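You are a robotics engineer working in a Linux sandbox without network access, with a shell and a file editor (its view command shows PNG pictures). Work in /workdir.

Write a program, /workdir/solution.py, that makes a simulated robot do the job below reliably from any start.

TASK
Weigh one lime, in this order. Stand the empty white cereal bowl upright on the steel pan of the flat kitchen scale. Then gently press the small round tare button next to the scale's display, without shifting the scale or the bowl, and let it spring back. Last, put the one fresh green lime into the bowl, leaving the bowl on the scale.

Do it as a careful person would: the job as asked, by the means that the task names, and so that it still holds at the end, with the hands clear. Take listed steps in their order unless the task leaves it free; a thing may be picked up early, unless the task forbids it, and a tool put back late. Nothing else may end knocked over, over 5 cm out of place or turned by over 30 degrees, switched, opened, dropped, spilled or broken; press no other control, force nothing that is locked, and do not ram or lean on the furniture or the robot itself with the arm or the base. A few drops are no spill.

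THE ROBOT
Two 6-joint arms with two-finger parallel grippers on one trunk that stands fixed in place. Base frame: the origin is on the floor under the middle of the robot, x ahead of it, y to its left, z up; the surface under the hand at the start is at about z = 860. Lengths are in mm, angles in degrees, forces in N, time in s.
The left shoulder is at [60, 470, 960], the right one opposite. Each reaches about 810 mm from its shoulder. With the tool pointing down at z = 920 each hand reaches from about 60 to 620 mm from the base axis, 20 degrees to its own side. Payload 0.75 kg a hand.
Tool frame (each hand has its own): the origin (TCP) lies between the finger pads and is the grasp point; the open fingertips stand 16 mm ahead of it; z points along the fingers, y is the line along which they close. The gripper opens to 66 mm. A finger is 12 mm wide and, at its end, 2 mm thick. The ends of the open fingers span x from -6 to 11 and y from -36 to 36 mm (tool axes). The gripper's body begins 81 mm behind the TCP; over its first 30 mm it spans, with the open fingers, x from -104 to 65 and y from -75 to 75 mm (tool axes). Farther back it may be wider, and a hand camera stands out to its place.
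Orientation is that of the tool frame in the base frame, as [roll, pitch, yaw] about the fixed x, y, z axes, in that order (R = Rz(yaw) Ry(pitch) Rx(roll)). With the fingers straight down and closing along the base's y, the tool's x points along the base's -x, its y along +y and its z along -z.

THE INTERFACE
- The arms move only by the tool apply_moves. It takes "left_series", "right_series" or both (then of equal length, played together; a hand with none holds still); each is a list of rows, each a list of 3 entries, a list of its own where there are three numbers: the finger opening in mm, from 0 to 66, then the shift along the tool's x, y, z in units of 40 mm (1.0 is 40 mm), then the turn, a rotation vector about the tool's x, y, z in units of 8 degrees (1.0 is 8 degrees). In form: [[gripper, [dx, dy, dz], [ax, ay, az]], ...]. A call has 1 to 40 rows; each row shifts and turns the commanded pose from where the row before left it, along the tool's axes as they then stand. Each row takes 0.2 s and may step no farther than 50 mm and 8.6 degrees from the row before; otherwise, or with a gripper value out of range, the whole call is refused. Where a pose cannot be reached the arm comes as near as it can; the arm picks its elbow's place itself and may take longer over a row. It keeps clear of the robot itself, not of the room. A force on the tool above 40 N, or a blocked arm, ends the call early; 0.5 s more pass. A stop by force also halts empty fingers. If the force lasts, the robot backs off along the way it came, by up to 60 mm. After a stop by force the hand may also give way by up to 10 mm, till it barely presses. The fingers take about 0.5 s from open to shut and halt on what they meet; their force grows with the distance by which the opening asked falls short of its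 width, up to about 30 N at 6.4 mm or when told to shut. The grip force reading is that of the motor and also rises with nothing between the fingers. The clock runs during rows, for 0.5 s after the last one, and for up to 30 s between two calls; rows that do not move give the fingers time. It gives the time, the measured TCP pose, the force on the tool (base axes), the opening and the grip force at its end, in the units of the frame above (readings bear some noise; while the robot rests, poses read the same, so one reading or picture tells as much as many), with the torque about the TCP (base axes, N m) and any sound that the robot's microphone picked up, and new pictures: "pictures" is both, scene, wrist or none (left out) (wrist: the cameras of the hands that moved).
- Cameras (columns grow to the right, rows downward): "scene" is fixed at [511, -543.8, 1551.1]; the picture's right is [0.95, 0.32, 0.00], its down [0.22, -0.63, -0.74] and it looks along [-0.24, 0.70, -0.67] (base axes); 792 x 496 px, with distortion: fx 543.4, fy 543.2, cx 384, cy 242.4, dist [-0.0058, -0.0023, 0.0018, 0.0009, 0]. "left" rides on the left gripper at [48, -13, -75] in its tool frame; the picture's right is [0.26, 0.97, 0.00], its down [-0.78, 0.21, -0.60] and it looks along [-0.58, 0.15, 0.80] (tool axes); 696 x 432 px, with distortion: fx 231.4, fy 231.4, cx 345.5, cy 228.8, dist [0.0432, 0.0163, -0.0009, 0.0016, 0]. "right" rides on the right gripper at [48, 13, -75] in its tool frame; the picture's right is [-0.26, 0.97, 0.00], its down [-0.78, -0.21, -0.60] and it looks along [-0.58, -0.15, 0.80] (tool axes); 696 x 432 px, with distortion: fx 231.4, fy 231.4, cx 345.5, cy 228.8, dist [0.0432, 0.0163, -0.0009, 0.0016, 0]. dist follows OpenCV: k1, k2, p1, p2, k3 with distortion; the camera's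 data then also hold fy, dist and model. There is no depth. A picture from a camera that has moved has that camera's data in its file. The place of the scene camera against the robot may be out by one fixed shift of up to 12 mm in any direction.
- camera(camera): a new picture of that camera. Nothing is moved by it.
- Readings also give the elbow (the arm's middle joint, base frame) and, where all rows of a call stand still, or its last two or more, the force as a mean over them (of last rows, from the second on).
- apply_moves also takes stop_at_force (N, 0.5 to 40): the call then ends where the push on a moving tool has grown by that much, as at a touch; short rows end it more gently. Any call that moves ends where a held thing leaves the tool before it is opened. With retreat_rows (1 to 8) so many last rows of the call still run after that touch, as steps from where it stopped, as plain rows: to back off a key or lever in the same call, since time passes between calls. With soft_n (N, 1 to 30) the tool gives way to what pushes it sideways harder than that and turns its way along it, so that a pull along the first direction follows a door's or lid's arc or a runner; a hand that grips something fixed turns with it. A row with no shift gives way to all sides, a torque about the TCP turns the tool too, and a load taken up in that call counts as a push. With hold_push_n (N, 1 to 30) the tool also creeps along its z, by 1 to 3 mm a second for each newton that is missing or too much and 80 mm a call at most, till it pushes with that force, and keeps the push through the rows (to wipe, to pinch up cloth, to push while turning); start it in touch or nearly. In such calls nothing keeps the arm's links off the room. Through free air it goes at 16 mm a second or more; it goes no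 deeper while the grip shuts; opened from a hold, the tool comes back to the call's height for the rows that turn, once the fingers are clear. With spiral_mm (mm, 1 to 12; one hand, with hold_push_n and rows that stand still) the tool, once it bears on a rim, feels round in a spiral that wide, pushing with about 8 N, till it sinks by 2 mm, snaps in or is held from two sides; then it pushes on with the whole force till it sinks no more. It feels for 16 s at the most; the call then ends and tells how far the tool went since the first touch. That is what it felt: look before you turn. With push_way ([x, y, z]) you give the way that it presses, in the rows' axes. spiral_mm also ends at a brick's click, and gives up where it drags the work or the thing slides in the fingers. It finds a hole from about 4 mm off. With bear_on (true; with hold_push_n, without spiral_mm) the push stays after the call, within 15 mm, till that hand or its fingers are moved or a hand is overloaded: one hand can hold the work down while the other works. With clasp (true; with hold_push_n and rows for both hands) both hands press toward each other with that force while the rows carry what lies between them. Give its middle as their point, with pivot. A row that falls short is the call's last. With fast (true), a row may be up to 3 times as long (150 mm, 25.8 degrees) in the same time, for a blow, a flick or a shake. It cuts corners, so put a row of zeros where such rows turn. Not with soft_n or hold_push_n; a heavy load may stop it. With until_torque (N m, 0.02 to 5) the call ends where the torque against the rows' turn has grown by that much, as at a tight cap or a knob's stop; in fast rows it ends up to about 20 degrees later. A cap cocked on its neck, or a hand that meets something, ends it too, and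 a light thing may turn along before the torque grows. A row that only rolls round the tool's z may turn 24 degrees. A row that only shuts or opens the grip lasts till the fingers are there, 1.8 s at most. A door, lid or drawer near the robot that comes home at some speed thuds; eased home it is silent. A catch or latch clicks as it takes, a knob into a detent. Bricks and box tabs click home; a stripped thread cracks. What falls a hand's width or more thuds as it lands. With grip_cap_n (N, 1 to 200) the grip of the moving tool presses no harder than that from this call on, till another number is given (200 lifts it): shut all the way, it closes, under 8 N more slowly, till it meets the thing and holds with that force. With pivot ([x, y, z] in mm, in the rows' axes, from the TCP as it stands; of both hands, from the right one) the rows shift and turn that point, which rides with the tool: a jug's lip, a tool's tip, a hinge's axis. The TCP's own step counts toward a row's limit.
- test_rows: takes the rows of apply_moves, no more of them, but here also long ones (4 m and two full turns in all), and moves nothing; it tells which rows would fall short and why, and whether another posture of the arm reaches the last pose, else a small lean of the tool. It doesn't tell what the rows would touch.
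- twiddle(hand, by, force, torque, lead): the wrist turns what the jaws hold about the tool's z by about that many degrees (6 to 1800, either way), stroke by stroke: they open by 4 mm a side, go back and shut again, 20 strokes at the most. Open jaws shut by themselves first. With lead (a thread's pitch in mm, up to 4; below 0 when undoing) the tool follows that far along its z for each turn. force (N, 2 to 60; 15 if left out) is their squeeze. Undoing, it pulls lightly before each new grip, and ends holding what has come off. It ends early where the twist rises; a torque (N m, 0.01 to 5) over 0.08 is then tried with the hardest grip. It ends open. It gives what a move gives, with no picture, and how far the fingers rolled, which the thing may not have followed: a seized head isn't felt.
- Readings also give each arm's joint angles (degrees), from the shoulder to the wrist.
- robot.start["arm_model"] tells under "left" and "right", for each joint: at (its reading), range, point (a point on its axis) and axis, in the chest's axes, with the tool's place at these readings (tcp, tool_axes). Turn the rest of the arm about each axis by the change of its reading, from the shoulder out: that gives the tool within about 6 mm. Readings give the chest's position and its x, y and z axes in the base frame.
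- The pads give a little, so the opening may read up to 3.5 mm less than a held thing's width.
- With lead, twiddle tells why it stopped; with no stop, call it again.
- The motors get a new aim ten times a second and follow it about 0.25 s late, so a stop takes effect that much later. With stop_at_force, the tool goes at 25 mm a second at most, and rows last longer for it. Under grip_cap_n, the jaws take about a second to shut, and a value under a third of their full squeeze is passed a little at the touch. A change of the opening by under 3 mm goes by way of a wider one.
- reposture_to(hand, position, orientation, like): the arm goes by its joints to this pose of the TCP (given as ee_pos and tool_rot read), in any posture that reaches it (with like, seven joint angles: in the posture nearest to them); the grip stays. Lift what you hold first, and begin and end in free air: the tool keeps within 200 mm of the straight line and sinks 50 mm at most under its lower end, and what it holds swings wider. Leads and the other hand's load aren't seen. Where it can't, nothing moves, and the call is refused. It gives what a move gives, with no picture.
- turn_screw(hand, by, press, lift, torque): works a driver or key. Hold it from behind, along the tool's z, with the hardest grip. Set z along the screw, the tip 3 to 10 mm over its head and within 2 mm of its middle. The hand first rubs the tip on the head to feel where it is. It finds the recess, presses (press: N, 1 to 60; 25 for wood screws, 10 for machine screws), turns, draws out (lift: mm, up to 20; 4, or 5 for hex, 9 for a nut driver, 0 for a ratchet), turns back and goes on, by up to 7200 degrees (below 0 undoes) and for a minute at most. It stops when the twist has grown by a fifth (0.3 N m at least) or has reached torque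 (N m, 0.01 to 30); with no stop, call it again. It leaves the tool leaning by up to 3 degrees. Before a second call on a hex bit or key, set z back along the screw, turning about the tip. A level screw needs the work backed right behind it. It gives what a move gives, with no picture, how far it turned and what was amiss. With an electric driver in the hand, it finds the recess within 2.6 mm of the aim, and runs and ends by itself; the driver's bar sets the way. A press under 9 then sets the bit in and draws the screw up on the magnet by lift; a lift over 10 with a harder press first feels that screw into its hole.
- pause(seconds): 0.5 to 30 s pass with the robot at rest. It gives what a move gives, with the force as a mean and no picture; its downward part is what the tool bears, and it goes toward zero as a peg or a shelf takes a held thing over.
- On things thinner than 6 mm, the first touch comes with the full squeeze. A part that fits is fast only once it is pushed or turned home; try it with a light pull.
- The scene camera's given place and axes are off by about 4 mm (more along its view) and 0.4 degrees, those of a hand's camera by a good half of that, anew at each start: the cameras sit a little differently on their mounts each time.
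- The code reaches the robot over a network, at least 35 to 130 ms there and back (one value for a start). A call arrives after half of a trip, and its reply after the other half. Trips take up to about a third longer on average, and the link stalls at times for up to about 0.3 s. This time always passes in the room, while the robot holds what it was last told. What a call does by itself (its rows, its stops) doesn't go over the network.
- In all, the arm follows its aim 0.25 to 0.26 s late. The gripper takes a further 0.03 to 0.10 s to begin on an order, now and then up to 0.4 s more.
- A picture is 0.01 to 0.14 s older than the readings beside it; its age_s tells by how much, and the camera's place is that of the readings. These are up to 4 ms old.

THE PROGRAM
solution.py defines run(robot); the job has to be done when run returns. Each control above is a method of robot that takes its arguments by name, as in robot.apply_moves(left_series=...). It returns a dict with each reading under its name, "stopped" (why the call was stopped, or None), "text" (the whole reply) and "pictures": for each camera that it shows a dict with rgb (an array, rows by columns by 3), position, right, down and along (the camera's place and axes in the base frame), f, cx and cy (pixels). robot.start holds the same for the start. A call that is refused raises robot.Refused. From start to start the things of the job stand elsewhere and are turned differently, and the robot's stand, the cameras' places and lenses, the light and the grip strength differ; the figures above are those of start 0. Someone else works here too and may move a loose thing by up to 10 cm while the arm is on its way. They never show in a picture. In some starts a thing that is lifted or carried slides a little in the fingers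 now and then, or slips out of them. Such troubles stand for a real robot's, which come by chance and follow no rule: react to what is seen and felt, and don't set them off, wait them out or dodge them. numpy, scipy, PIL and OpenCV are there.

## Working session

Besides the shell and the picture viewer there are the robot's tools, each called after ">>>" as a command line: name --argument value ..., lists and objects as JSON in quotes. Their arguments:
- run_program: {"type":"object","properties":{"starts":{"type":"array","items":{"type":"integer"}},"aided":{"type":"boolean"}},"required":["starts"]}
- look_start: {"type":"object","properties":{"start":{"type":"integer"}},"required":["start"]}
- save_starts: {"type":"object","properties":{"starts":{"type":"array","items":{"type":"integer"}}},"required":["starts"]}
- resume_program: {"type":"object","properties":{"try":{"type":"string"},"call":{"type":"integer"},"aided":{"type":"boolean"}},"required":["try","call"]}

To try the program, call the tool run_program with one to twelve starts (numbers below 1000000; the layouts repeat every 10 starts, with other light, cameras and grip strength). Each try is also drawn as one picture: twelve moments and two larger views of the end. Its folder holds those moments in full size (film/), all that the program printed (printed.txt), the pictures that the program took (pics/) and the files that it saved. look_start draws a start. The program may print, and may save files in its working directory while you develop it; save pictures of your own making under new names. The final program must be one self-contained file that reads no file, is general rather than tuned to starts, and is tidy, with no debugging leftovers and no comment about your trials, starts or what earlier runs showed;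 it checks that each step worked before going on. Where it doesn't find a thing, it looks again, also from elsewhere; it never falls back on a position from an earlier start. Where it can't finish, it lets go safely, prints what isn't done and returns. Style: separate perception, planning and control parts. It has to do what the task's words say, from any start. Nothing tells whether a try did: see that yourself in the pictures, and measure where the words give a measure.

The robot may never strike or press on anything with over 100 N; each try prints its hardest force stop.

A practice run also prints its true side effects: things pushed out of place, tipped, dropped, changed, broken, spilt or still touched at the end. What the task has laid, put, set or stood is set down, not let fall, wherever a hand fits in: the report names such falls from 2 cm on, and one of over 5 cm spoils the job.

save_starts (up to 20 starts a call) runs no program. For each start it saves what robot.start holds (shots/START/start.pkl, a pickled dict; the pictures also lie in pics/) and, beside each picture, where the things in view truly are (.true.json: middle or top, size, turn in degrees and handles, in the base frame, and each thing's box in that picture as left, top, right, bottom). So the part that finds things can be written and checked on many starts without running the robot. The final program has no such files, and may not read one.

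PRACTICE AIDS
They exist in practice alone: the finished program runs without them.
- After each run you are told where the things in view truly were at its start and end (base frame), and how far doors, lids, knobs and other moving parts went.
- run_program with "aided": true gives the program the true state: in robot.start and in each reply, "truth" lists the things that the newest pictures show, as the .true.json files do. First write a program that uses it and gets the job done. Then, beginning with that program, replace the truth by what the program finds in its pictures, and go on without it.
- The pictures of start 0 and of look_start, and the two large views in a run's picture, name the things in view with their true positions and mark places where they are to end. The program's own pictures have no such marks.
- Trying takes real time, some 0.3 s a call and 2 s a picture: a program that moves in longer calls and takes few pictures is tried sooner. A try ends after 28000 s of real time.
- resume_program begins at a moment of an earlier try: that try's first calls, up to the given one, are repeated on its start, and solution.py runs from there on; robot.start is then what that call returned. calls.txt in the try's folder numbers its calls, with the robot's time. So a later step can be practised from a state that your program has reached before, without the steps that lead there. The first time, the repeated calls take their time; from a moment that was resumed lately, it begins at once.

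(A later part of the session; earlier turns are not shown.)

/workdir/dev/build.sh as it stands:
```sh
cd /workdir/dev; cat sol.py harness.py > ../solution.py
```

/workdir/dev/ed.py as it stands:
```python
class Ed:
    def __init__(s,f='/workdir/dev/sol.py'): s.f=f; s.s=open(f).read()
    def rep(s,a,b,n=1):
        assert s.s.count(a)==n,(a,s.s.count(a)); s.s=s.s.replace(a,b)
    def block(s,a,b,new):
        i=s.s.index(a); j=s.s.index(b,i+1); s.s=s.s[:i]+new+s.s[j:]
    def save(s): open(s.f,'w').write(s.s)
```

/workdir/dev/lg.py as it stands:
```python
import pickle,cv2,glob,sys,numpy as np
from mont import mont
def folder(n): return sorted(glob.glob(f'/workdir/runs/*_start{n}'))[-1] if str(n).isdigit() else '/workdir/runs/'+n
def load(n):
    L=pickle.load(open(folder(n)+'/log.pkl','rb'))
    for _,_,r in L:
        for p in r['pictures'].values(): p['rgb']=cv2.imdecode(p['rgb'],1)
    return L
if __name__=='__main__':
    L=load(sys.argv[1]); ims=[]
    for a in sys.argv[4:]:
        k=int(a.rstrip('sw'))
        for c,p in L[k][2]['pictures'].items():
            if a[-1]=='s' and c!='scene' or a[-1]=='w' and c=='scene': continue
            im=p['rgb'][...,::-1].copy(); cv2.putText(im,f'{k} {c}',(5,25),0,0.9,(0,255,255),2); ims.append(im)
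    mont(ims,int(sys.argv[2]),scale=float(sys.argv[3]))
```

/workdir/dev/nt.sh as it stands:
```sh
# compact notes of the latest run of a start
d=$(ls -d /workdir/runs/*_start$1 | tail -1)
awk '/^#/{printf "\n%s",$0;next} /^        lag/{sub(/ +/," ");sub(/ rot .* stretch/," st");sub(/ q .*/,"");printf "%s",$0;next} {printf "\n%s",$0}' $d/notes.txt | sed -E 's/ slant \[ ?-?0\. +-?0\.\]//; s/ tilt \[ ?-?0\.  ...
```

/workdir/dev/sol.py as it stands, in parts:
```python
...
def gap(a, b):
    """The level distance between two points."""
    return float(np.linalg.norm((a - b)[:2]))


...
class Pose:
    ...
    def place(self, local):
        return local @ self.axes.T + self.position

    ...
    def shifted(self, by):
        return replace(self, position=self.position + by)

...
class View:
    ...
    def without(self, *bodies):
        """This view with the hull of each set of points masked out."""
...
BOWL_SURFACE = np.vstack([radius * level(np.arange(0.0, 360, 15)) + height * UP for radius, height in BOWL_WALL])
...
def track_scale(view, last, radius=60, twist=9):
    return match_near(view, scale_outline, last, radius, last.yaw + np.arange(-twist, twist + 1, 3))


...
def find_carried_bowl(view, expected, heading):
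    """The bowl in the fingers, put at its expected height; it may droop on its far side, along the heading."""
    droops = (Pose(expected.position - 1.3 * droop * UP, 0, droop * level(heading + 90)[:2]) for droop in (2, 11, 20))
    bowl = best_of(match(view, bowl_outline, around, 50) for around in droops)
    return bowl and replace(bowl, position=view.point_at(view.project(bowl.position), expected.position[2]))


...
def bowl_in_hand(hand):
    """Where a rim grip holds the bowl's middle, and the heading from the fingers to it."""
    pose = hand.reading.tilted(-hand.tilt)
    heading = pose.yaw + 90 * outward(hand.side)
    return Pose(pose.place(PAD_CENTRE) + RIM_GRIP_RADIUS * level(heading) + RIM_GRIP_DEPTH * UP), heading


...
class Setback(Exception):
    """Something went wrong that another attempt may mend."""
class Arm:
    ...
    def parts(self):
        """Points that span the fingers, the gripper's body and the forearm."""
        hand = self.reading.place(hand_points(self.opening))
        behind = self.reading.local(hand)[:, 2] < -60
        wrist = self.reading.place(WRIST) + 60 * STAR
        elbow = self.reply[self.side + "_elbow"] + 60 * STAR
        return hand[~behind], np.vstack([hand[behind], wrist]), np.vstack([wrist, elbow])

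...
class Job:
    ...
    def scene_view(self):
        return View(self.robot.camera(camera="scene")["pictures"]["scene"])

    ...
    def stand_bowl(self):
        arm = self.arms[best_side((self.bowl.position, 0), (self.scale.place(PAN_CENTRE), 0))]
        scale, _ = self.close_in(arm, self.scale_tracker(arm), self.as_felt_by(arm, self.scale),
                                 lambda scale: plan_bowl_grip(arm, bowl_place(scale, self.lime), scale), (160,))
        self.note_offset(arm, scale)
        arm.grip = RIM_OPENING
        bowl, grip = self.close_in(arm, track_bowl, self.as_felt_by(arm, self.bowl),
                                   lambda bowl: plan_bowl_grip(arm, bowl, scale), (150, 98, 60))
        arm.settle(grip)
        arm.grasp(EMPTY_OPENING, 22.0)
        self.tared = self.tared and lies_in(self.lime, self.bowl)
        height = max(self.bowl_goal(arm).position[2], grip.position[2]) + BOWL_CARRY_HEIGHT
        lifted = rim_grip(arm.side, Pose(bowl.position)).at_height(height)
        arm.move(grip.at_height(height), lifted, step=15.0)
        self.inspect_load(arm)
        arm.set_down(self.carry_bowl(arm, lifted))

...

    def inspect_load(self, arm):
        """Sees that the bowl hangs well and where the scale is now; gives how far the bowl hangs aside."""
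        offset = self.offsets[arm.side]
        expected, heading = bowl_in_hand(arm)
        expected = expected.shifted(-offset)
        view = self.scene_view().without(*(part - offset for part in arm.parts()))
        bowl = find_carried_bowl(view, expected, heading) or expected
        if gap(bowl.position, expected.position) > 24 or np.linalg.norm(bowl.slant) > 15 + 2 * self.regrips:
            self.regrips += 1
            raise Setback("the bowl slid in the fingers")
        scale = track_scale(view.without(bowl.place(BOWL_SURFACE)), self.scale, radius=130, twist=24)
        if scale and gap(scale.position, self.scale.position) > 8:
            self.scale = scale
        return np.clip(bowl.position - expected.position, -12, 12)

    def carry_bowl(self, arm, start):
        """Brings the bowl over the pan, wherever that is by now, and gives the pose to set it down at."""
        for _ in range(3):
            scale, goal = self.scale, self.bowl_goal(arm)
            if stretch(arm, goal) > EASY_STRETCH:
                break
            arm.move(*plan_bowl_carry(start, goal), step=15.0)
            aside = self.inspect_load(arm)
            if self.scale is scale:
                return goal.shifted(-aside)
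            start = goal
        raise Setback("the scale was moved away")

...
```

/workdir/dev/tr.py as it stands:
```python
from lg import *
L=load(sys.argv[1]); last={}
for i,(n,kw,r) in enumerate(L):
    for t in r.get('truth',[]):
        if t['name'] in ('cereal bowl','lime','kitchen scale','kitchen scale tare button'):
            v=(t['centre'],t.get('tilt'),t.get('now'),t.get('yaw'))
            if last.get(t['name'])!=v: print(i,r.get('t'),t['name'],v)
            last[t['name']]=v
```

```bash
cd /workdir/dev; sh nt.sh 52 | tail -28; python tr.py 52 | tail -12; cat t8.py
```

```text
 track_lime: [ 402.2 -252.8 883.7] yaw 74.3 tilt [-0.2 0.1] sup 1.00 seen 1.00 (0.1s)
#55 t92.0 r n4 [395.7, -252.7, 933.5] F[1.2, 0.9, 5.0] w65.9/0.0 ['right'] lag [-1.3 1.1 -1.1] st 411
 track_lime: [ 404.2 -254.6 881.7] yaw 75.0 tilt [-0.2 0.1] sup 1.00 seen 1.00 (0.2s)
#56 t93.8 r n4 [404.3, -253.1, 888.1] F[0.4, 1.8, 6.3] w65.9/0.0 lag [-1.3 0.1 -0.9] st 401
#57 t95.2 r n3 [404.5, -253.4, 887.6] F[0.6, 2.2, 6.2] w42.2/32.1 lag [-1.1 -0.2 -1.4] st 401
 plan_lime_release: [498.6 -30.9 927.7] yaw 215.0 lean 22
#58 t101.3 r n28 [431.3, -166.9, 1020.0] F[1.2, 0.8, -8.3] w40.8/27.3 lag [ 0.9 -0.1 -24.7] st 513
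 plan_lime_release: [498.6 -30.9 927.7] yaw 215.0 lean 22
#59 t103.3 r n7 [463.6, -56.0, 1020.2] F[-15.5, -18.9, -9.7] w40.6/27.0 ['right'] lag [-1.2 -1.5 -9.5] st 568
 track_bowl: [492.7 -28.3 942.6] yaw 0.0 tilt [-0.3 0.1] sup 0.98 seen 0.47 (0.2s)
 plan_lime_release: [492.9 -26.9 916.2] yaw 215.6 lean 21
#60 t104.9 r n4 [472.4, -43.3, 977.8] F[2.6, 2.7, 6.8] w40.6/27.0 ['right'] lag [ 0.5 -1.4 -5.6] st 565
 track_bowl: [494.9 -30.7 941.5] yaw 0.0 tilt [-0.3 0.1] sup 0.91 seen 0.37 (0.7s)
 plan_lime_release: [495. -29.3 915.1] yaw 215.3 lean 21
#61 t107.0 r n4 [479.8, -39.3, 945.3] F[-8.3, -9.0, 1.2] w40.6/26.7 ['right'] lag [-3. -1.3 -9. ] st 565
 track_bowl: [494.7 -29.8 940. ] yaw 0.0 tilt [-0.4 0.1] sup 1.00 seen 0.33 (0.2s)
 plan_lime_release: [494.9 -28.4 913.5] yaw 215.4 lean 21
#62 t108.6 r n4 [494.7, -29.5, 914.8] F[-15.7, -18.4, -0.3] w40.6/26.8 lag [-3.1 -2.4 -7.7] st 573
#63 t110.0 r n3 [496.9, -28.8, 914.6] F[-15.1, -17.9, -1.0] w54.5/0.1 lag [-0.9 -1.7 -7.9] st 573
#64 t111.9 r n7 [474.7, -44.2, 995.7] F[0.8, -0.2, -7.9] w54.6/0.2 lag [ 1.6 -0. -34.3] st 584
#65 t115.7 r n16 [154.7, -230.9, 1114.6] F[5.0, 9.2, 5.6] w65.8/0.1 lag [ 4.7 4.1 -5.4] st 440
#66 t116.5 r n0 [153.1, -231.3, 1114.6] F[5.2, 10.1, 4.9] w65.8/0.1 {'hand': 'right', 'position': [150.0, -235.0, 1120.0], 'orientation': [179.76723369498976, -0.32124999451920366, -64.99934745217205], 'like': [68.6, -17
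#67 tNone {'camera': 'scene'} ['scene'] 
 track_scale: [484.7 -17.7 897.3] yaw -0.2 sup 0.96 seen 0.77 (0.3s)
 find_scale_and_bowl: [484.7 -17.7 897.3] yaw -0.2 sup 0.96 seen 0.77 (0.7s)
 find_scale_and_bowl: [502.9 -22.2 965.3] yaw -0.0 sup 1.00 seen 1.00 (0.7s)
 find_lime: [515.1 -14.4 928.5] yaw 24.9 sup 1.00 seen 1.00 (0.2s)
>>> Done: the bowl is on the scale, tared, with the lime in it.
44 72.2 kitchen scale tare button ([394.0, -75.0, 879.0], None, 0.4, None)
45 73.1 kitchen scale tare button ([394.0, -75.0, 878.0], None, 1.5, None)
46 74.1 kitchen scale tare button ([394.0, -75.0, 877.0], None, 2.0, None)
47 75.7 kitchen scale tare button ([394.0, -75.0, 879.0], None, -0.0, None)
57 95.2 lime ([406.0, -253.0, 883.0], 1, None, -101.0)
58 101.3 lime ([434.0, -162.0, 1018.0], 24, None, 24.0)
59 103.3 lime ([465.0, -50.0, 1018.0], 33, None, 33.0)
60 104.9 lime ([473.0, -37.0, 976.0], 33, None, 34.0)
61 107.0 lime ([480.0, -32.0, 943.0], 32, None, 34.0)
62 108.6 lime ([494.0, -22.0, 913.0], 32, None, 34.0)
63 110.0 cereal bowl ([498.0, -28.0, 912.0], 0, None, -104.0)
63 110.0 lime ([510.0, -17.0, 910.0], 21, None, 34.0)
import sys,glob,re,os
from multiprocessing import Pool
from lg import load
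from sol import *
class H: pass
def one(d):
    n=os.path.basename(d); L=load(n); notes=open(d+'/notes.txt').read()
    out=[]
    # lime grip: hand and tilt
    m=list(re.finditer(r'track_lime: \[(.*?)\] yaw \S+ slant \[.*?\] tilt \[(.*?)\]',notes))
    if not m: return ''
    lime=np.array(m[-1].group(1).split(),float); tilt0=np.array(m[-1].group(2).split(),float)
    k0=int(re.findall(r'#(\d+) t',notes[:m[-1].start()])[-1]); side='left' if 'left_series' in L[k0][1] else 'right'
    def hand(r,tilt,doubt):
        h=H(); ax=Rotation.from_euler('xyz',r[side+'_tool_rot'],degrees=True).as_matrix()
        h.reading=HandPose.from_axes(np.array(r[side+'_ee_pos']),ax,0); h.tilt=tilt; h.doubt=doubt; h.opening=r[side+'_gripper_width']; return h
    kg=next(k for k in range(k0,len(L)) if L[k][2][side+'_gripper_width']<55)
    tl=lambda r,nm:np.array(next(t['centre'] for t in r['truth'] if t['name']==nm))
    loc=hand(L[kg][2],tilt0,1).reading.tilted(-tilt0).local(lime)*[1,0,1]
    looks=[k for k in range(kg,len(L)) if side in L[k][2]['pictures'] and L[k][2][side+'_gripper_width']<50]
    for doubt in (1.2,3.0,6.0):
        tilt=tilt0; last=Pose(tl(L[looks[0]][2],'cereal bowl')+30*UP); o=f'{n} {doubt} t0{tilt0}'; dd=doubt
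        for k in looks:
            r=L[k][2]; h=hand(r,tilt,dd); s=track_bowl_past_lime(View(r['pictures'][side],h),last)
            if not s: o+=' | None'; continue
            last=s; tilt=s.tilt; dd=min(doubt,2.0) if doubt>1.2 else 1.2
            rel=h.reading.tilted(-tilt).place(loc)-s.position; true=tl(r,'lime')-tl(r,'cereal bowl')-34*UP
            e=(true-rel)@turn(0,0,bearing(side,s.position))
            o+=f' | {s.support:.2f} t{np.round(tilt,1)} e{np.round(e)}'
        out.append(o)
    return '\n'.join(out)
np.set_printoptions(suppress=True)
if __name__=='__main__':
    with Pool(4) as p:
        for o in p.map(one,sorted(glob.glob('/workdir/runs/'+sys.argv[1]+'_*'))): print(o)
```

```bash
cd /workdir/dev; cat > p7.py <<'EOF'
from ed import Ed
e=Ed()
e.rep('''        self.inspect_load(arm)
        arm.set_down''','''        self.check_hold(arm)
        arm.set_down''')
e.block('    def inspect_load','    def carry_bowl','''    def inspect_load(self, arm):
        """Sees where the scale is now, and gives how far the bowl hangs aside and how far it droops."""
        offset = self.offsets[arm.side]
        expected, heading = bowl_in_hand(arm)
        expected = expected.shifted(-offset)
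        view = self.scene_view().without(*(part - offset for part in arm.parts()))
        bowl = find_carried_bowl(view, expected, heading) or expected
        scale = track_scale(view.without(bowl.place(BOWL_SURFACE)), self.scale, radius=130, twist=24)
        if scale and gap(scale.position, self.scale.position) > 8:
            self.scale = scale
        return bowl.position - expected.position, np.linalg.norm(bowl.slant)

    def check_hold(self, arm):
        """A bowl that has slid hangs aside or droops, and the fingers stand wider or closer on its wall."""
        aside, droop = self.inspect_load(arm)
        leeway = 2 * self.regrips
        if np.linalg.norm(aside) > 24 or droop > 15 + leeway or abs(arm.opening - arm.held_width) > 4 + leeway:
            self.regrips += 1
            raise Setback("the bowl slid in the fingers")

''')
e.rep('''            aside = self.inspect_load(arm)
            if self.scale is scale:
                return goal.shifted(-aside)''','''            aside, _ = self.inspect_load(arm)
            if self.scale is scale:
                return goal.shifted(-np.clip(aside, -12, 12))''')
e.save()
EOF
python p7.py; sh build.sh; python -c "import sol"
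```

```text
(no output)
```

>>> run_program --starts '[47,53,54,55,56,57,58,59,60,61,62,63]' --aided true

```text
start 47: the program ran to its end; ended at 149 s after 86 calls; force stops 0; side effects: none; picture: runs/015_start47/film.png
truly, at the start (base frame, mm): cereal bowl middle [440.0, 180.0, 894.0], turned -90.0 degrees; kitchen scale pan top [498.0, -20.0, 878.0], turned -90.0 degrees; kitchen scale tare button middle [394.0, -75.0, 879.0], slid to -0.0 (shut 0.0, open 2.0); lime middle [295.0, -225.0, 883.0], turned -6.0 degrees; kitchen scale middle [480.0, -20.0, 869.0], turned -90.0 degrees; teaspoon middle [530.0, -160.0, 867.0], turned -5.0 degrees; mug middle [550.0, -270.0, 907.0], turned -130.0 degrees; measuring jug middle [560.0, 350.0, 932.0], turned -120.0 degrees; mug middle [510.0, -390.0, 907.0], turned -160.0 degrees
truly, at the end (base frame, mm): cereal bowl middle [499.0, -18.0, 912.0], turned -98.0 degrees; kitchen scale pan top [498.0, -20.0, 878.0], turned -90.0 degrees; kitchen scale tare button middle [394.0, -75.0, 879.0], slid to -0.0 (shut 0.0, open 2.0); lime middle [511.0, -15.0, 909.0], turned 43.0 degrees
truly, parts that move: kitchen scale tare button slides from 0 (shut) to 2 (open) mm: -0 at the start, -0 to 2 on the way, -0 at the end
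Setback: the bowl slid in the fingers.
Done: the bowl is on the scale, tared, with the lime in it.

start 53: the program ran to its end; ended at 128 s after 66 calls; force stops 0; side effects: none; picture: runs/015_start53/film.png
truly, at the start (base frame, mm): cereal bowl middle [490.0, 230.0, 894.0], turned -90.0 degrees; kitchen scale pan top [548.0, 30.0, 878.0], turned -90.0 degrees; kitchen scale tare button middle [444.0, -25.0, 879.0], slid to -0.0 (shut 0.0, open 2.0); lime middle [282.0, -59.0, 883.0], turned 122.0 degrees; kitchen scale middle [530.0, 30.0, 869.0], turned -90.0 degrees; teaspoon middle [580.0, -110.0, 867.0], turned -5.0 degrees; mug middle [600.0, -220.0, 907.0], turned -130.0 degrees; measuring jug middle [610.0, 400.0, 932.0], turned -120.0 degrees; mug middle [560.0, -340.0, 907.0], turned -160.0 degrees
truly, at the end (base frame, mm): cereal bowl middle [549.0, 28.0, 912.0], turned -105.0 degrees; kitchen scale pan top [548.0, 30.0, 878.0], turned -90.0 degrees; kitchen scale tare button middle [444.0, -25.0, 879.0], slid to -0.0 (shut 0.0, open 2.0); lime middle [563.0, 13.0, 911.0], turned -61.0 degrees
truly, parts that move: kitchen scale tare button slides from 0 (shut) to 2 (open) mm: -0 at the start, -0 to 2 on the way, -0 at the end
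Done: the bowl is on the scale, tared, with the lime in it.

start 54: the program ran to its end; ended at 123 s after 66 calls; force stops 0; side effects: none; picture: runs/015_start54/film.png
truly, at the start (base frame, mm): cereal bowl middle [440.0, 180.0, 894.0], turned -90.0 degrees; kitchen scale pan top [498.0, -20.0, 878.0], turned -90.0 degrees; kitchen scale tare button middle [394.0, -75.0, 879.0], slid to -0.0 (shut 0.0, open 2.0); lime middle [431.0, -272.0, 883.0], turned 146.0 degrees; kitchen scale middle [480.0, -20.0, 869.0], turned -90.0 degrees; teaspoon middle [530.0, -160.0, 867.0], turned -5.0 degrees; mug middle [550.0, -270.0, 907.0], turned -130.0 degrees; mug middle [510.0, -390.0, 907.0], turned -160.0 degrees; measuring jug middle [560.0, 350.0, 932.0], turned -120.0 degrees
truly, at the end (base frame, mm): cereal bowl middle [498.0, -21.0, 912.0], turned -101.0 degrees; kitchen scale pan top [498.0, -20.0, 878.0], turned -90.0 degrees; kitchen scale tare button middle [394.0, -75.0, 879.0], slid to -0.0 (shut 0.0, open 2.0); lime middle [511.0, -13.0, 910.0], turned -134.0 degrees
truly, parts that move: kitchen scale tare button slides from 0 (shut) to 2 (open) mm: -0 at the start, -0 to 2 on the way, -0 at the end
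Done: the bowl is on the scale, tared, with the lime in it.

start 55: the program ran to its end; ended at 120 s after 65 calls; force stops 0; side effects: none; picture: runs/015_start55/film.png
truly, at the start (base frame, mm): cereal bowl middle [490.0, 180.0, 894.0], turned -90.0 degrees; kitchen scale pan top [548.0, -20.0, 878.0], turned -90.0 degrees; kitchen scale tare button middle [444.0, -75.0, 879.0], slid to -0.0 (shut 0.0, open 2.0); lime middle [340.0, -230.0, 883.0], turned -170.0 degrees; kitchen scale middle [530.0, -20.0, 869.0], turned -90.0 degrees; teaspoon middle [580.0, -160.0, 867.0], turned -5.0 degrees; mug middle [600.0, -270.0, 907.0], turned -130.0 degrees
truly, at the end (base frame, mm): cereal bowl middle [548.0, -25.0, 912.0], turned -98.0 degrees; kitchen scale pan top [548.0, -20.0, 878.0], turned -90.0 degrees; kitchen scale tare button middle [444.0, -75.0, 879.0], slid to -0.0 (shut 0.0, open 2.0); lime middle [559.0, -14.0, 909.0], turned -145.0 degrees
truly, parts that move: kitchen scale tare button slides from 0 (shut) to 2 (open) mm: -0 at the start, -0 to 2 on the way, -0 at the end
Done: the bowl is on the scale, tared, with the lime in it.

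start 56: the program ran to its end; ended at 114 s after 64 calls; force stops 0; side effects: none; picture: runs/015_start56/film.png
truly, at the start (base frame, mm): cereal bowl middle [440.0, 180.0, 894.0], turned -90.0 degrees; kitchen scale pan top [498.0, -20.0, 878.0], turned -90.0 degrees; kitchen scale tare button middle [394.0, -75.0, 879.0], slid to -0.0 (shut 0.0, open 2.0); lime middle [381.0, -233.0, 883.0], turned -155.0 degrees; kitchen scale middle [480.0, -20.0, 869.0], turned -90.0 degrees; measuring jug middle [560.0, 350.0, 932.0], turned -120.0 degrees; teaspoon middle [530.0, -160.0, 867.0], turned -5.0 degrees; mug middle [550.0, -270.0, 907.0], turned -130.0 degrees; mug middle [510.0, -390.0, 907.0], turned -160.0 degrees
truly, at the end (base frame, mm): cereal bowl middle [500.0, -14.0, 912.0], turned -100.0 degrees; kitchen scale pan top [498.0, -20.0, 878.0], turned -90.0 degrees; kitchen scale tare button middle [394.0, -75.0, 879.0], slid to -0.0 (shut 0.0, open 2.0); lime middle [512.0, -4.0, 910.0], turned -136.0 degrees
truly, parts that move: kitchen scale tare button slides from 0 (shut) to 2 (open) mm: -0 at the start, -0 to 2 on the way, -0 at the end
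Done: the bowl is on the scale, tared, with the lime in it.

start 57: the program ran to its end; ended at 113 s after 60 calls; force stops 0; side effects: none; picture: runs/015_start57/film.png
truly, at the start (base frame, mm): cereal bowl middle [440.0, 180.0, 894.0], turned -90.0 degrees; kitchen scale pan top [498.0, -20.0, 878.0], turned -90.0 degrees; kitchen scale tare button middle [394.0, -75.0, 879.0], slid to -0.0 (shut 0.0, open 2.0); lime middle [295.0, -225.0, 883.0], turned -6.0 degrees; kitchen scale middle [480.0, -20.0, 869.0], turned -90.0 degrees; teaspoon middle [530.0, -160.0, 867.0], turned -5.0 degrees; mug middle [550.0, -270.0, 907.0], turned -130.0 degrees; measuring jug middle [560.0, 350.0, 932.0], turned -120.0 degrees; mug middle [510.0, -390.0, 907.0], turned -160.0 degrees
truly, at the end (base frame, mm): cereal bowl middle [496.0, -29.0, 912.0], turned -103.0 degrees; kitchen scale pan top [497.0, -21.0, 878.0], turned -90.0 degrees; kitchen scale tare button middle [393.0, -76.0, 879.0], slid to -0.0 (shut 0.0, open 2.0); lime middle [505.0, -22.0, 909.0], turned 41.0 degrees
truly, parts that move: kitchen scale tare button slides from 0 (shut) to 2 (open) mm: -0 at the start, -0 to 1.4 on the way, -0 at the end
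Done: the bowl is on the scale, tared, with the lime in it.

start 58: the program ran to its end; ended at 117 s after 64 calls; force stops 0; side effects: none; picture: runs/015_start58/film.png
truly, at the start (base frame, mm): cereal bowl middle [490.0, 230.0, 894.0], turned -90.0 degrees; kitchen scale pan top [548.0, 30.0, 878.0], turned -90.0 degrees; kitchen scale tare button middle [444.0, -25.0, 879.0], slid to -0.0 (shut 0.0, open 2.0); lime middle [302.0, -168.0, 883.0], turned 123.0 degrees; kitchen scale middle [530.0, 30.0, 869.0], turned -90.0 degrees; teaspoon middle [580.0, -110.0, 867.0], turned -5.0 degrees; measuring jug middle [610.0, 400.0, 932.0], turned -120.0 degrees; mug middle [600.0, -220.0, 907.0], turned -130.0 degrees
truly, at the end (base frame, mm): cereal bowl middle [537.0, 26.0, 912.0], turned -109.0 degrees; kitchen scale pan top [548.0, 30.0, 878.0], turned -90.0 degrees; kitchen scale tare button middle [444.0, -25.0, 879.0], slid to -0.0 (shut 0.0, open 2.0); lime middle [544.0, 40.0, 909.0], turned -114.0 degrees
truly, parts that move: kitchen scale tare button slides from 0 (shut) to 2 (open) mm: -0 at the start, -0 to 2 on the way, -0 at the end
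Done: the bowl is on the scale, tared, with the lime in it.

start 59: the program ran to its end; ended at 117 s after 64 calls; force stops 0; side effects: none; picture: runs/015_start59/film.png
truly, at the start (base frame, mm): cereal bowl middle [440.0, 180.0, 894.0], turned -90.0 degrees; kitchen scale pan top [498.0, -20.0, 878.0], turned -90.0 degrees; kitchen scale tare button middle [394.0, -75.0, 879.0], slid to -0.0 (shut 0.0, open 2.0); lime middle [283.0, -53.0, 883.0], turned -172.0 degrees; kitchen scale middle [480.0, -20.0, 869.0], turned -90.0 degrees; teaspoon middle [530.0, -160.0, 867.0], turned -5.0 degrees; measuring jug middle [560.0, 350.0, 932.0], turned -120.0 degrees; mug middle [550.0, -270.0, 907.0], turned -130.0 degrees; mug middle [510.0, -390.0, 907.0], turned -160.0 degrees
truly, at the end (base frame, mm): cereal bowl middle [499.0, -23.0, 912.0], turned -100.0 degrees; kitchen scale pan top [498.0, -20.0, 878.0], turned -90.0 degrees; kitchen scale tare button middle [394.0, -75.0, 879.0], slid to -0.0 (shut 0.0, open 2.0); lime middle [511.0, -16.0, 909.0], turned -136.0 degrees
truly, parts that move: kitchen scale tare button slides from 0 (shut) to 2 (open) mm: -0 at the start, -0 to 2 on the way, -0 at the end
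Done: the bowl is on the scale, tared, with the lime in it.

start 60: the program ran to its end; ended at 120 s after 65 calls; force stops 0; side effects: none; picture: runs/015_start60/film.png
truly, at the start (base frame, mm): cereal bowl middle [490.0, 230.0, 894.0], turned -90.0 degrees; kitchen scale pan top [548.0, 30.0, 878.0], turned -90.0 degrees; kitchen scale tare button middle [444.0, -25.0, 879.0], slid to -0.0 (shut 0.0, open 2.0); lime middle [423.0, -167.0, 883.0], turned -149.0 degrees; kitchen scale middle [530.0, 30.0, 869.0], turned -90.0 degrees; teaspoon middle [580.0, -110.0, 867.0], turned -5.0 degrees; mug middle [600.0, -220.0, 907.0], turned -130.0 degrees; measuring jug middle [610.0, 400.0, 932.0], turned -120.0 degrees; mug middle [560.0, -340.0, 907.0], turned -160.0 degrees
truly, at the end (base frame, mm): cereal bowl middle [537.0, 20.0, 912.0], turned -108.0 degrees; kitchen scale pan top [548.0, 30.0, 878.0], turned -90.0 degrees; kitchen scale tare button middle [444.0, -25.0, 879.0], slid to -0.0 (shut 0.0, open 2.0); lime middle [542.0, 33.0, 909.0], turned -122.0 degrees
truly, parts that move: kitchen scale tare button slides from 0 (shut) to 2 (open) mm: -0 at the start, -0 to 1.5 on the way, -0 at the end
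Done: the bowl is on the scale, tared, with the lime in it.

start 61: the program ran to its end; ended at 127 s after 72 calls; force stops 0; side effects: none; picture: runs/015_start61/film.png
truly, at the start (base frame, mm): cereal bowl middle [440.0, 180.0, 894.0], turned -90.0 degrees; kitchen scale pan top [498.0, -20.0, 878.0], turned -90.0 degrees; kitchen scale tare button middle [394.0, -75.0, 879.0], slid to -0.0 (shut 0.0, open 2.0); lime middle [294.0, -253.0, 883.0], turned 163.0 degrees; kitchen scale middle [480.0, -20.0, 869.0], turned -90.0 degrees; teaspoon middle [530.0, -160.0, 867.0], turned -5.0 degrees; mug middle [550.0, -270.0, 907.0], turned -130.0 degrees; measuring jug middle [560.0, 350.0, 932.0], turned -120.0 degrees; mug middle [510.0, -390.0, 907.0], turned -160.0 degrees
truly, at the end (base frame, mm): cereal bowl middle [498.0, -21.0, 912.0], turned -100.0 degrees; kitchen scale tare button middle [394.0, -75.0, 879.0], slid to -0.0 (shut 0.0, open 2.0); lime middle [508.0, -14.0, 909.0], turned -137.0 degrees; mug middle [510.0, -390.0, 907.0], turned -160.0 degrees
truly, parts that move: kitchen scale tare button slides from 0 (shut) to 2 (open) mm: -0 at the start, -0 to 2 on the way, -0 at the end; kettle switch turns from 0 (shut) to 14 (open) degrees: 0 at the start, 0 to 0 on the way, 0 at the end
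Done: the bowl is on the scale, tared, with the lime in it.

start 62: the program ran to its end; ended at 117 s after 65 calls; force stops 0; side effects: none; picture: runs/015_start62/film.png
truly, at the start (base frame, mm): cereal bowl middle [440.0, 180.0, 894.0], turned -90.0 degrees; kitchen scale pan top [498.0, -20.0, 878.0], turned -90.0 degrees; kitchen scale tare button middle [394.0, -75.0, 879.0], slid to -0.0 (shut 0.0, open 2.0); lime middle [406.0, -253.0, 883.0], turned -101.0 degrees; kitchen scale middle [480.0, -20.0, 869.0], turned -90.0 degrees; teaspoon middle [530.0, -160.0, 867.0], turned -5.0 degrees; mug middle [550.0, -270.0, 907.0], turned -130.0 degrees; measuring jug middle [560.0, 350.0, 932.0], turned -120.0 degrees; mug middle [510.0, -390.0, 907.0], turned -160.0 degrees
truly, at the end (base frame, mm): cereal bowl middle [501.0, -21.0, 912.0], turned -99.0 degrees; kitchen scale tare button middle [394.0, -75.0, 879.0], slid to -0.0 (shut 0.0, open 2.0); lime middle [517.0, -14.0, 909.0], turned 36.0 degrees; mug middle [510.0, -390.0, 907.0], turned -160.0 degrees
truly, parts that move: kitchen scale tare button slides from 0 (shut) to 2 (open) mm: -0 at the start, -0 to 2 on the way, -0 at the end
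Done: the bowl is on the scale, tared, with the lime in it.

start 63: the program ran to its end; ended at 164 s after 89 calls; force stops 0; side effects: none; picture: runs/015_start63/film.png
truly, at the start (base frame, mm): cereal bowl middle [490.0, 230.0, 894.0], turned -90.0 degrees; kitchen scale pan top [548.0, 30.0, 878.0], turned -90.0 degrees; kitchen scale tare button middle [444.0, -25.0, 879.0], slid to -0.0 (shut 0.0, open 2.0); lime middle [282.0, -59.0, 883.0], turned 122.0 degrees; kitchen scale middle [530.0, 30.0, 869.0], turned -90.0 degrees; teaspoon middle [580.0, -110.0, 867.0], turned -5.0 degrees; mug middle [600.0, -220.0, 907.0], turned -130.0 degrees; measuring jug middle [610.0, 400.0, 932.0], turned -120.0 degrees; mug middle [560.0, -340.0, 907.0], turned -160.0 degrees
truly, at the end (base frame, mm): cereal bowl middle [549.0, 38.0, 912.0], turned -112.0 degrees; kitchen scale pan top [548.0, 30.0, 878.0], turned -90.0 degrees; kitchen scale tare button middle [444.0, -25.0, 879.0], slid to -0.0 (shut 0.0, open 2.0); lime middle [558.0, 31.0, 910.0], turned 137.0 degrees
truly, parts that move: kitchen scale tare button slides from 0 (shut) to 2 (open) mm: -0 at the start, -0 to 2 on the way, -0 at the end
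Setback: the bowl slid in the fingers.
Done: the bowl is on the scale, tared, with the lime in it.
```

```bash
cd /workdir/dev; cp sol.py sol_v12.py; python an.py 015; python tr.py 57 | cut -c1-110; sh nt.sh 57 | sed -n 12,64p
```

```text
015_start47 lgrip9 w20@12 w17@14 w9@15 fall1 lgrip8 fall0 rgrip43 fall5 off[1. 2.] shift0 tilt0 F30 0.93 0.88 1.00 1.00 0.97 None: [] ['True'] lean ['26'] ['click'] ['Setback: the bowl slid in the fingers.']
015_start53 lgrip10 fall0 lgrip43 fall5 off[ 1. -2.] shift0 tilt0 F35 0.75 0.91 0.92 0.95 0.95 None: [] ['True'] lean ['31'] ['click'] []
015_start54 lgrip9 fall1 rgrip41 fall3 off[ 0. -1.] shift0 tilt0 F30 0.94 0.88 0.93 0.90 0.97 None: [] ['True'] lean ['24'] ['click'] []
015_start55 lgrip9 fall3 rgrip44 fall3 off[ 2. -6.] shift2 tilt0 F33 0.92 0.93 0.97 0.83 0.97 None: [] ['True'] lean ['30'] ['click'] []
015_start56 lgrip10 fall0 rgrip43 fall1 off[2. 6.] shift0 tilt0 F32 0.92 0.89 1.00 0.98 0.91 None: [] ['True'] lean ['24'] ['click'] []
015_start57 lgrip10 fall1 rgrip42 fall6 off[-1. -7.] shift1 tilt0 F28 0.93 0.90 1.00 0.90 0.93 None: [] ['True'] lean ['22'] ['click'] []
015_start58 lgrip10 fall2 rgrip41 fall10 off[-9. -3.] shift2 tilt0 F36 0.94 0.91 0.92 0.77 0.97 None: [] ['True'] lean ['36'] ['click'] []
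015_start59 lgrip11 fall1 rgrip43 fall3 off[ 1. -3.] shift0 tilt0 F28 0.82 0.90 0.97 0.82 0.94 None: [] ['True'] lean ['23'] ['click'] []
015_start60 lgrip10 fall0 rgrip45 fall13 off[-8. -9.] shift3 tilt0 F35 0.86 0.93 1.00 0.98 0.91 None: [] ['True'] lean ['38'] ['click'] []
015_start61 lgrip10 fall1 rgrip42 fall2 off[ 0. -1.] shift0 tilt0 F28 0.93 0.91 0.97 0.70 0.89 None: ['find_lime'] ['True'] lean ['22'] ['click'] []
015_start62 lgrip10 fall2 rgrip42 fall9 off[ 3. -1.] shift0 tilt0 F28 0.90 0.90 1.00 0.93 0.97 None: [] ['True'] lean ['23'] ['click'] []
015_start63 lgrip10 w18@16 w16@18 w10@19 fall1 lgrip9 fall0 lgrip42 fall3 off[1. 8.] shift0 tilt0 F33 0.88 0.91 0.92 0.85 0.97 None: [] ['True'] lean ['29'] ['click'] ['Setback: the bowl slid in the fingers.']
0 0.0 cereal bowl ([440.0, 180.0, 894.0], 0, None, -90.0)
0 0.0 kitchen scale tare button ([394.0, -75.0, 879.0], None, -0.0, None)
0 0.0 lime ([295.0, -225.0, 883.0], 0, None, -6.0)
0 0.0 kitchen scale ([480.0, -20.0, 869.0], 0, None, -90.0)
11 28.5 cereal bowl ([438.0, 181.0, 895.0], 2, None, -91.0)
12 30.5 cereal bowl ([433.0, 184.0, 949.0], 2, None, -91.0)
14 35.7 cereal bowl ([494.0, -13.0, 937.0], 1, None, -102.0)
16 38.0 cereal bowl ([494.0, -27.0, 931.0], 1, None, -102.0)
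17 39.1 cereal bowl ([495.0, -27.0, 931.0], 1, None, -102.0)
18 40.1 cereal bowl ([494.0, -27.0, 927.0], 1, None, -102.0)
19 41.1 cereal bowl ([494.0, -26.0, 923.0], 1, None, -102.0)
20 42.2 cereal bowl ([493.0, -26.0, 919.0], 1, None, -102.0)
21 43.2 cereal bowl ([494.0, -26.0, 917.0], 1, None, -103.0)
22 44.3 cereal bowl ([494.0, -26.0, 915.0], 1, None, -103.0)
23 45.3 cereal bowl ([495.0, -26.0, 912.0], 1, None, -103.0)
24 46.4 cereal bowl ([496.0, -27.0, 912.0], 1, None, -103.0)
25 47.4 cereal bowl ([496.0, -28.0, 912.0], 1, None, -103.0)
26 48.4 cereal bowl ([496.0, -28.0, 913.0], 1, None, -103.0)
27 49.9 cereal bowl ([496.0, -28.0, 912.0], 0, None, -103.0)
35 67.1 kitchen scale tare button ([394.0, -75.0, 879.0], None, 0.1, None)
36 68.0 kitchen scale tare button ([394.0, -75.0, 879.0], None, 0.0, None)
37 69.0 kitchen scale tare button ([394.0, -75.0, 879.0], None, 0.5, None)
38 70.1 kitchen scale tare button ([394.0, -75.0, 878.0], None, 1.4, None)
39 71.1 kitchen scale tare button ([394.0, -75.0, 879.0], None, -0.0, None)
40 72.8 cereal bowl ([496.0, -29.0, 912.0], 0, None, -103.0)
40 72.8 kitchen scale tare button ([393.0, -76.0, 879.0], None, -0.0, None)
40 72.8 kitchen scale ([479.0, -21.0, 869.0], 0, None, -90.0)
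50 94.1 lime ([296.0, -221.0, 883.0], 0, None, -7.0)
51 97.6 lime ([399.0, -122.0, 1009.0], 11, None, 35.0)
52 99.6 lime ([473.0, -55.0, 1011.0], 19, None, 35.0)
53 101.4 lime ([475.0, -42.0, 972.0], 18, None, 36.0)
54 103.2 lime ([482.0, -36.0, 943.0], 17, None, 36.0)
55 104.8 lime ([497.0, -24.0, 915.0], 17, None, 35.0)
56 106.2 lime ([505.0, -22.0, 909.0], 0, None, 41.0)
#7 t19.7 l n10 [332.1, 249.9, 1038.9] F[10.6, -10.4, 4.4] w55.8/0.1 ['left'] lag [ 2. -0.6 -10.7] st 378
 track_bowl: [437.2 174.7 933.3] yaw 0.0 tilt [-2.4 -0.4] sup 0.90 seen 0.84 (0.9s)
#8 t22.3 l n5 [349.5, 238.0, 1002.9] F[-1.1, 0.3, 5.4] w55.8/0.1 ['left'] lag [ 0. 1. -1.] st 367
 track_bowl: [436.3 175.1 933.6] yaw -0.0 tilt [-2.1 -0.3] sup 0.90 seen 0.81 (0.9s)
#9 t24.8 l n4 [360.8, 230.0, 968.8] F[1.6, -0.5, 7.3] w55.8/0.0 ['left'] lag [ 0.8 1.5 -0.3] st 359
 track_bowl: [436.1 176.3 932.8] yaw 0.0 tilt [-2.5 -0.4] sup 0.93 seen 0.77 (0.1s)
#10 t26.8 l n6 [376.7, 216.0, 913.1] F[1.2, 1.1, 5.9] w55.8/0.1 lag [-0.3 2. -0. ] st 352
#11 t28.5 l n3 [377.1, 214.1, 912.5] F[-2.4, 2.6, 2.9] w9.8/27.2 lag [ 0.1 0.1 -0.6] st 352
#12 t30.5 l n7 [373.3, 216.7, 971.3] F[2.0, -3.3, -13.3] w9.8/26.9 lag [ -4.5 1.3 -23.7] st 391
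 expected [437.1 175.8 994.3]
#13 tNone {'camera': 'scene'} ['scene'] 
 find_carried_bowl: [435.2 178.7 994.3] yaw -0.0 slant [1.4 2.3] sup 1.00 seen 0.77 (0.7s)
 track_scale: [479.8 -25.9 884.6] yaw 0.1 sup 0.97 seen 0.96 (0.5s)
#14 t35.7 l n15 [441.1, 29.7, 958.2] F[-15.0, 17.7, -7.6] w9.8/27.2 lag [ -1.1 4.6 -12.8] st 539
 expected [496.8 -21.1 981.2]
#15 tNone {'camera': 'scene'} ['scene'] 
 find_carried_bowl: [496.6 -13.1 981.2] yaw 0.0 slant [-3.6 2.4] sup 0.93 seen 0.71 (0.6s)
 track_scale: [480.1 -25.3 885.2] yaw 0.1 sup 1.00 seen 0.33 (0.4s)
#16 t38.0 l n2 [441.7, 16.0, 952.2] F[-15.3, 19.1, -7.3] w9.8/26.9 lag [ -1.8 3.6 -13.6] st 547
#17 t39.1 l n2 [442.4, 15.0, 952.4] F[-2.9, 2.8, 2.8] w9.8/26.5 lag [-1.4 2. -9.9] st 545
#18 t40.1 l n2 [442.1, 15.5, 948.2] F[2.2, -3.1, 3.8] w9.8/27.3 lag [ -1.7 1.5 -10.6] st 543
#19 t41.1 l n2 [441.6, 16.1, 943.7] F[2.2, -4.0, 3.1] w9.8/26.4 lag [ -2.4 1.3 -11.6] st 542
#20 t42.2 l n2 [441.1, 16.7, 940.0] F[2.2, -3.2, 2.7] w9.8/26.8 lag [ -3.3 1.4 -11.8] st 541
#21 t43.2 l n2 [441.6, 16.7, 938.3] F[1.3, -2.9, 2.6] w9.8/26.8 lag [ -3.4 1.3 -10. ] st 540
#22 t44.3 l n2 [442.3, 16.5, 935.5] F[-0.3, 1.3, 2.8] w9.8/27.2 lag [-3.1 0.9 -9.3] st 539
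#23 t45.3 l n2 [442.9, 16.4, 932.9] F[1.0, -0.3, 5.1] w9.8/27.3 lag [-2.6 0.5 -8.4] st 538
#24 t46.4 l n2 [443.7, 15.5, 932.1] F[7.3, -8.7, 9.4] w9.7/27.1 lag [-1.5 -0.7 -5.7] st 536
#25 t47.4 l n2 [444.0, 15.3, 931.7] F[8.5, -10.0, 11.9] w9.7/27.3 lag [-0.5 -1.7 -2.6] st 534
#26 t48.4 l n2 [443.7, 15.6, 931.5] F[8.8, -11.8, 12.5] w9.7/26.6 lag [-0. -2.3 0.7] st 532
#27 t49.9 l n3 [442.2, 17.9, 926.8] F[-2.5, 2.5, 2.5] w39.3/0.1 lag [-1.5 0. -4. ] st 532
#28 t51.9 l n7 [423.6, 38.9, 998.6] F[1.6, -3.0, -7.9] w39.3/0.0 lag [ -1.9 -2.2 -31.4] st 542
#29 t55.4 l n14 [155.2, 230.7, 1112.9] F[5.5, -10.5, 6.4] w65.6/0.0 lag [ 5.2 -4.3 -7.1] st 434
#30 t56.2 l n0 [152.4, 230.9, 1113.3] F[6.1, -10.0, 4.4] w65.6/0.0 {'hand': 'left', 'position': [150.0, 235.0, 1120.0], 'orientation': [178.5801387331052, 2.1012170556712713, 64.97396035266577], 'like': [68.2, -19.1, 0.0
#31 tNone {'camera': 'scene'} ['scene'] 
 track_scale: [480.2 -25.3 885.5] yaw 0.0 sup 0.93 seen 0.69 (0.4s)
 find_scale_and_bowl: [480.2 -25.3 885.5] yaw 0.0 sup 0.93 seen 0.69 (1.0s)
 find_scale_and_bowl: [497.3 -34.6 953.5] yaw 0.0 sup 0.94 seen 1.00 (1.0s)
 find_lime: [ 297.1 -229.5 891.3] yaw -28.2 sup 1.00 seen 1.00 (0.2s)
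#32 t61.0 r n13 [360.8, -117.7, 1019.7] F[-11.3, -11.8, -3.4] w66.2/0.0 ['right'] lag [-2.6 -1.5 -7.2] st 466
 track_scale: [491.7 -11.5 877.8] yaw 1.0 tilt [-1.1 -0.8] sup 0.95 seen 0.59 (0.4s)
#33 t63.4 r n6 [389.6, -88.9, 953.8] F[-9.7, -10.8, -0.6] w0.1/19.0 ['right'] lag [-1.8 -3.3 -6.1] st 472
 track_scale: [487.7 -9.5 874.4] yaw 0.8 tilt [-1.2 -1. ] sup 0.98 seen 0.52 (0.3s)
#34 t65.4 r n4 [393.8, -75.2, 927.1] F[1.2, 0.4, 5.9] w0.1/18.9 ['right'] lag [-0.8 -0.3 -1.5] st 470
 track_scale: [485.1 -8.7 874. ] yaw 1.0 tilt [-1. -1.2] sup 0.97 seen 0.47 (0.4s)
#35 t67.1 r n3 [398.8, -68.1, 898.0] F[-10.4, -14.8, 2.5] w0.1/19.3 lag [-3.1 -4.3 -6.3] st 474
#36 t68.0 r n1 [401.0, -63.6, 897.9] F[-11.2, -15.6, -0.4] w0.1/19.9 lag [-3.1 -3.8 -6.4] st 479
#37 t69.0 r n2 [401.2, -63.3, 897.6] F[-8.0, -9.6, 3.3] w0.1/19.2 lag [-2.9 -3.3 -4.7] st 478
#38 t70.1 r n2 [401.6, -62.9, 896.9] F[-6.5, -9.0, 4.0] w0.1/19.7 ['heard: click'] lag [-2.4 -2.5 -3.4] st 477
#39 t71.1 r n2 [402.6, -61.6, 895.7] F[-4.3, -4.3, 5.8] w0.1/19.4 lag [-1.4 -1.2 -1.1] st 476
#40 t72.8 r n5 [398.4, -65.5, 982.0] F[-0.1, 0.7, -8.7] w0.1/19.4 lag [ -2.6 -1.4 -27.8] st 512
#41 t75.5 r n10 [398.6, -65.6, 983.8] F[1.7, 2.3, -6.9] w0.1/19.7 ['right'] lag [ -2.4 -1.5 -26. ] st 512
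 track_scale: [488.8 -10.9 872.9] yaw 0.2 tilt [-1. -1.5] sup 0.97 seen 0.66 (0.4s)
 reads_zero: True
```

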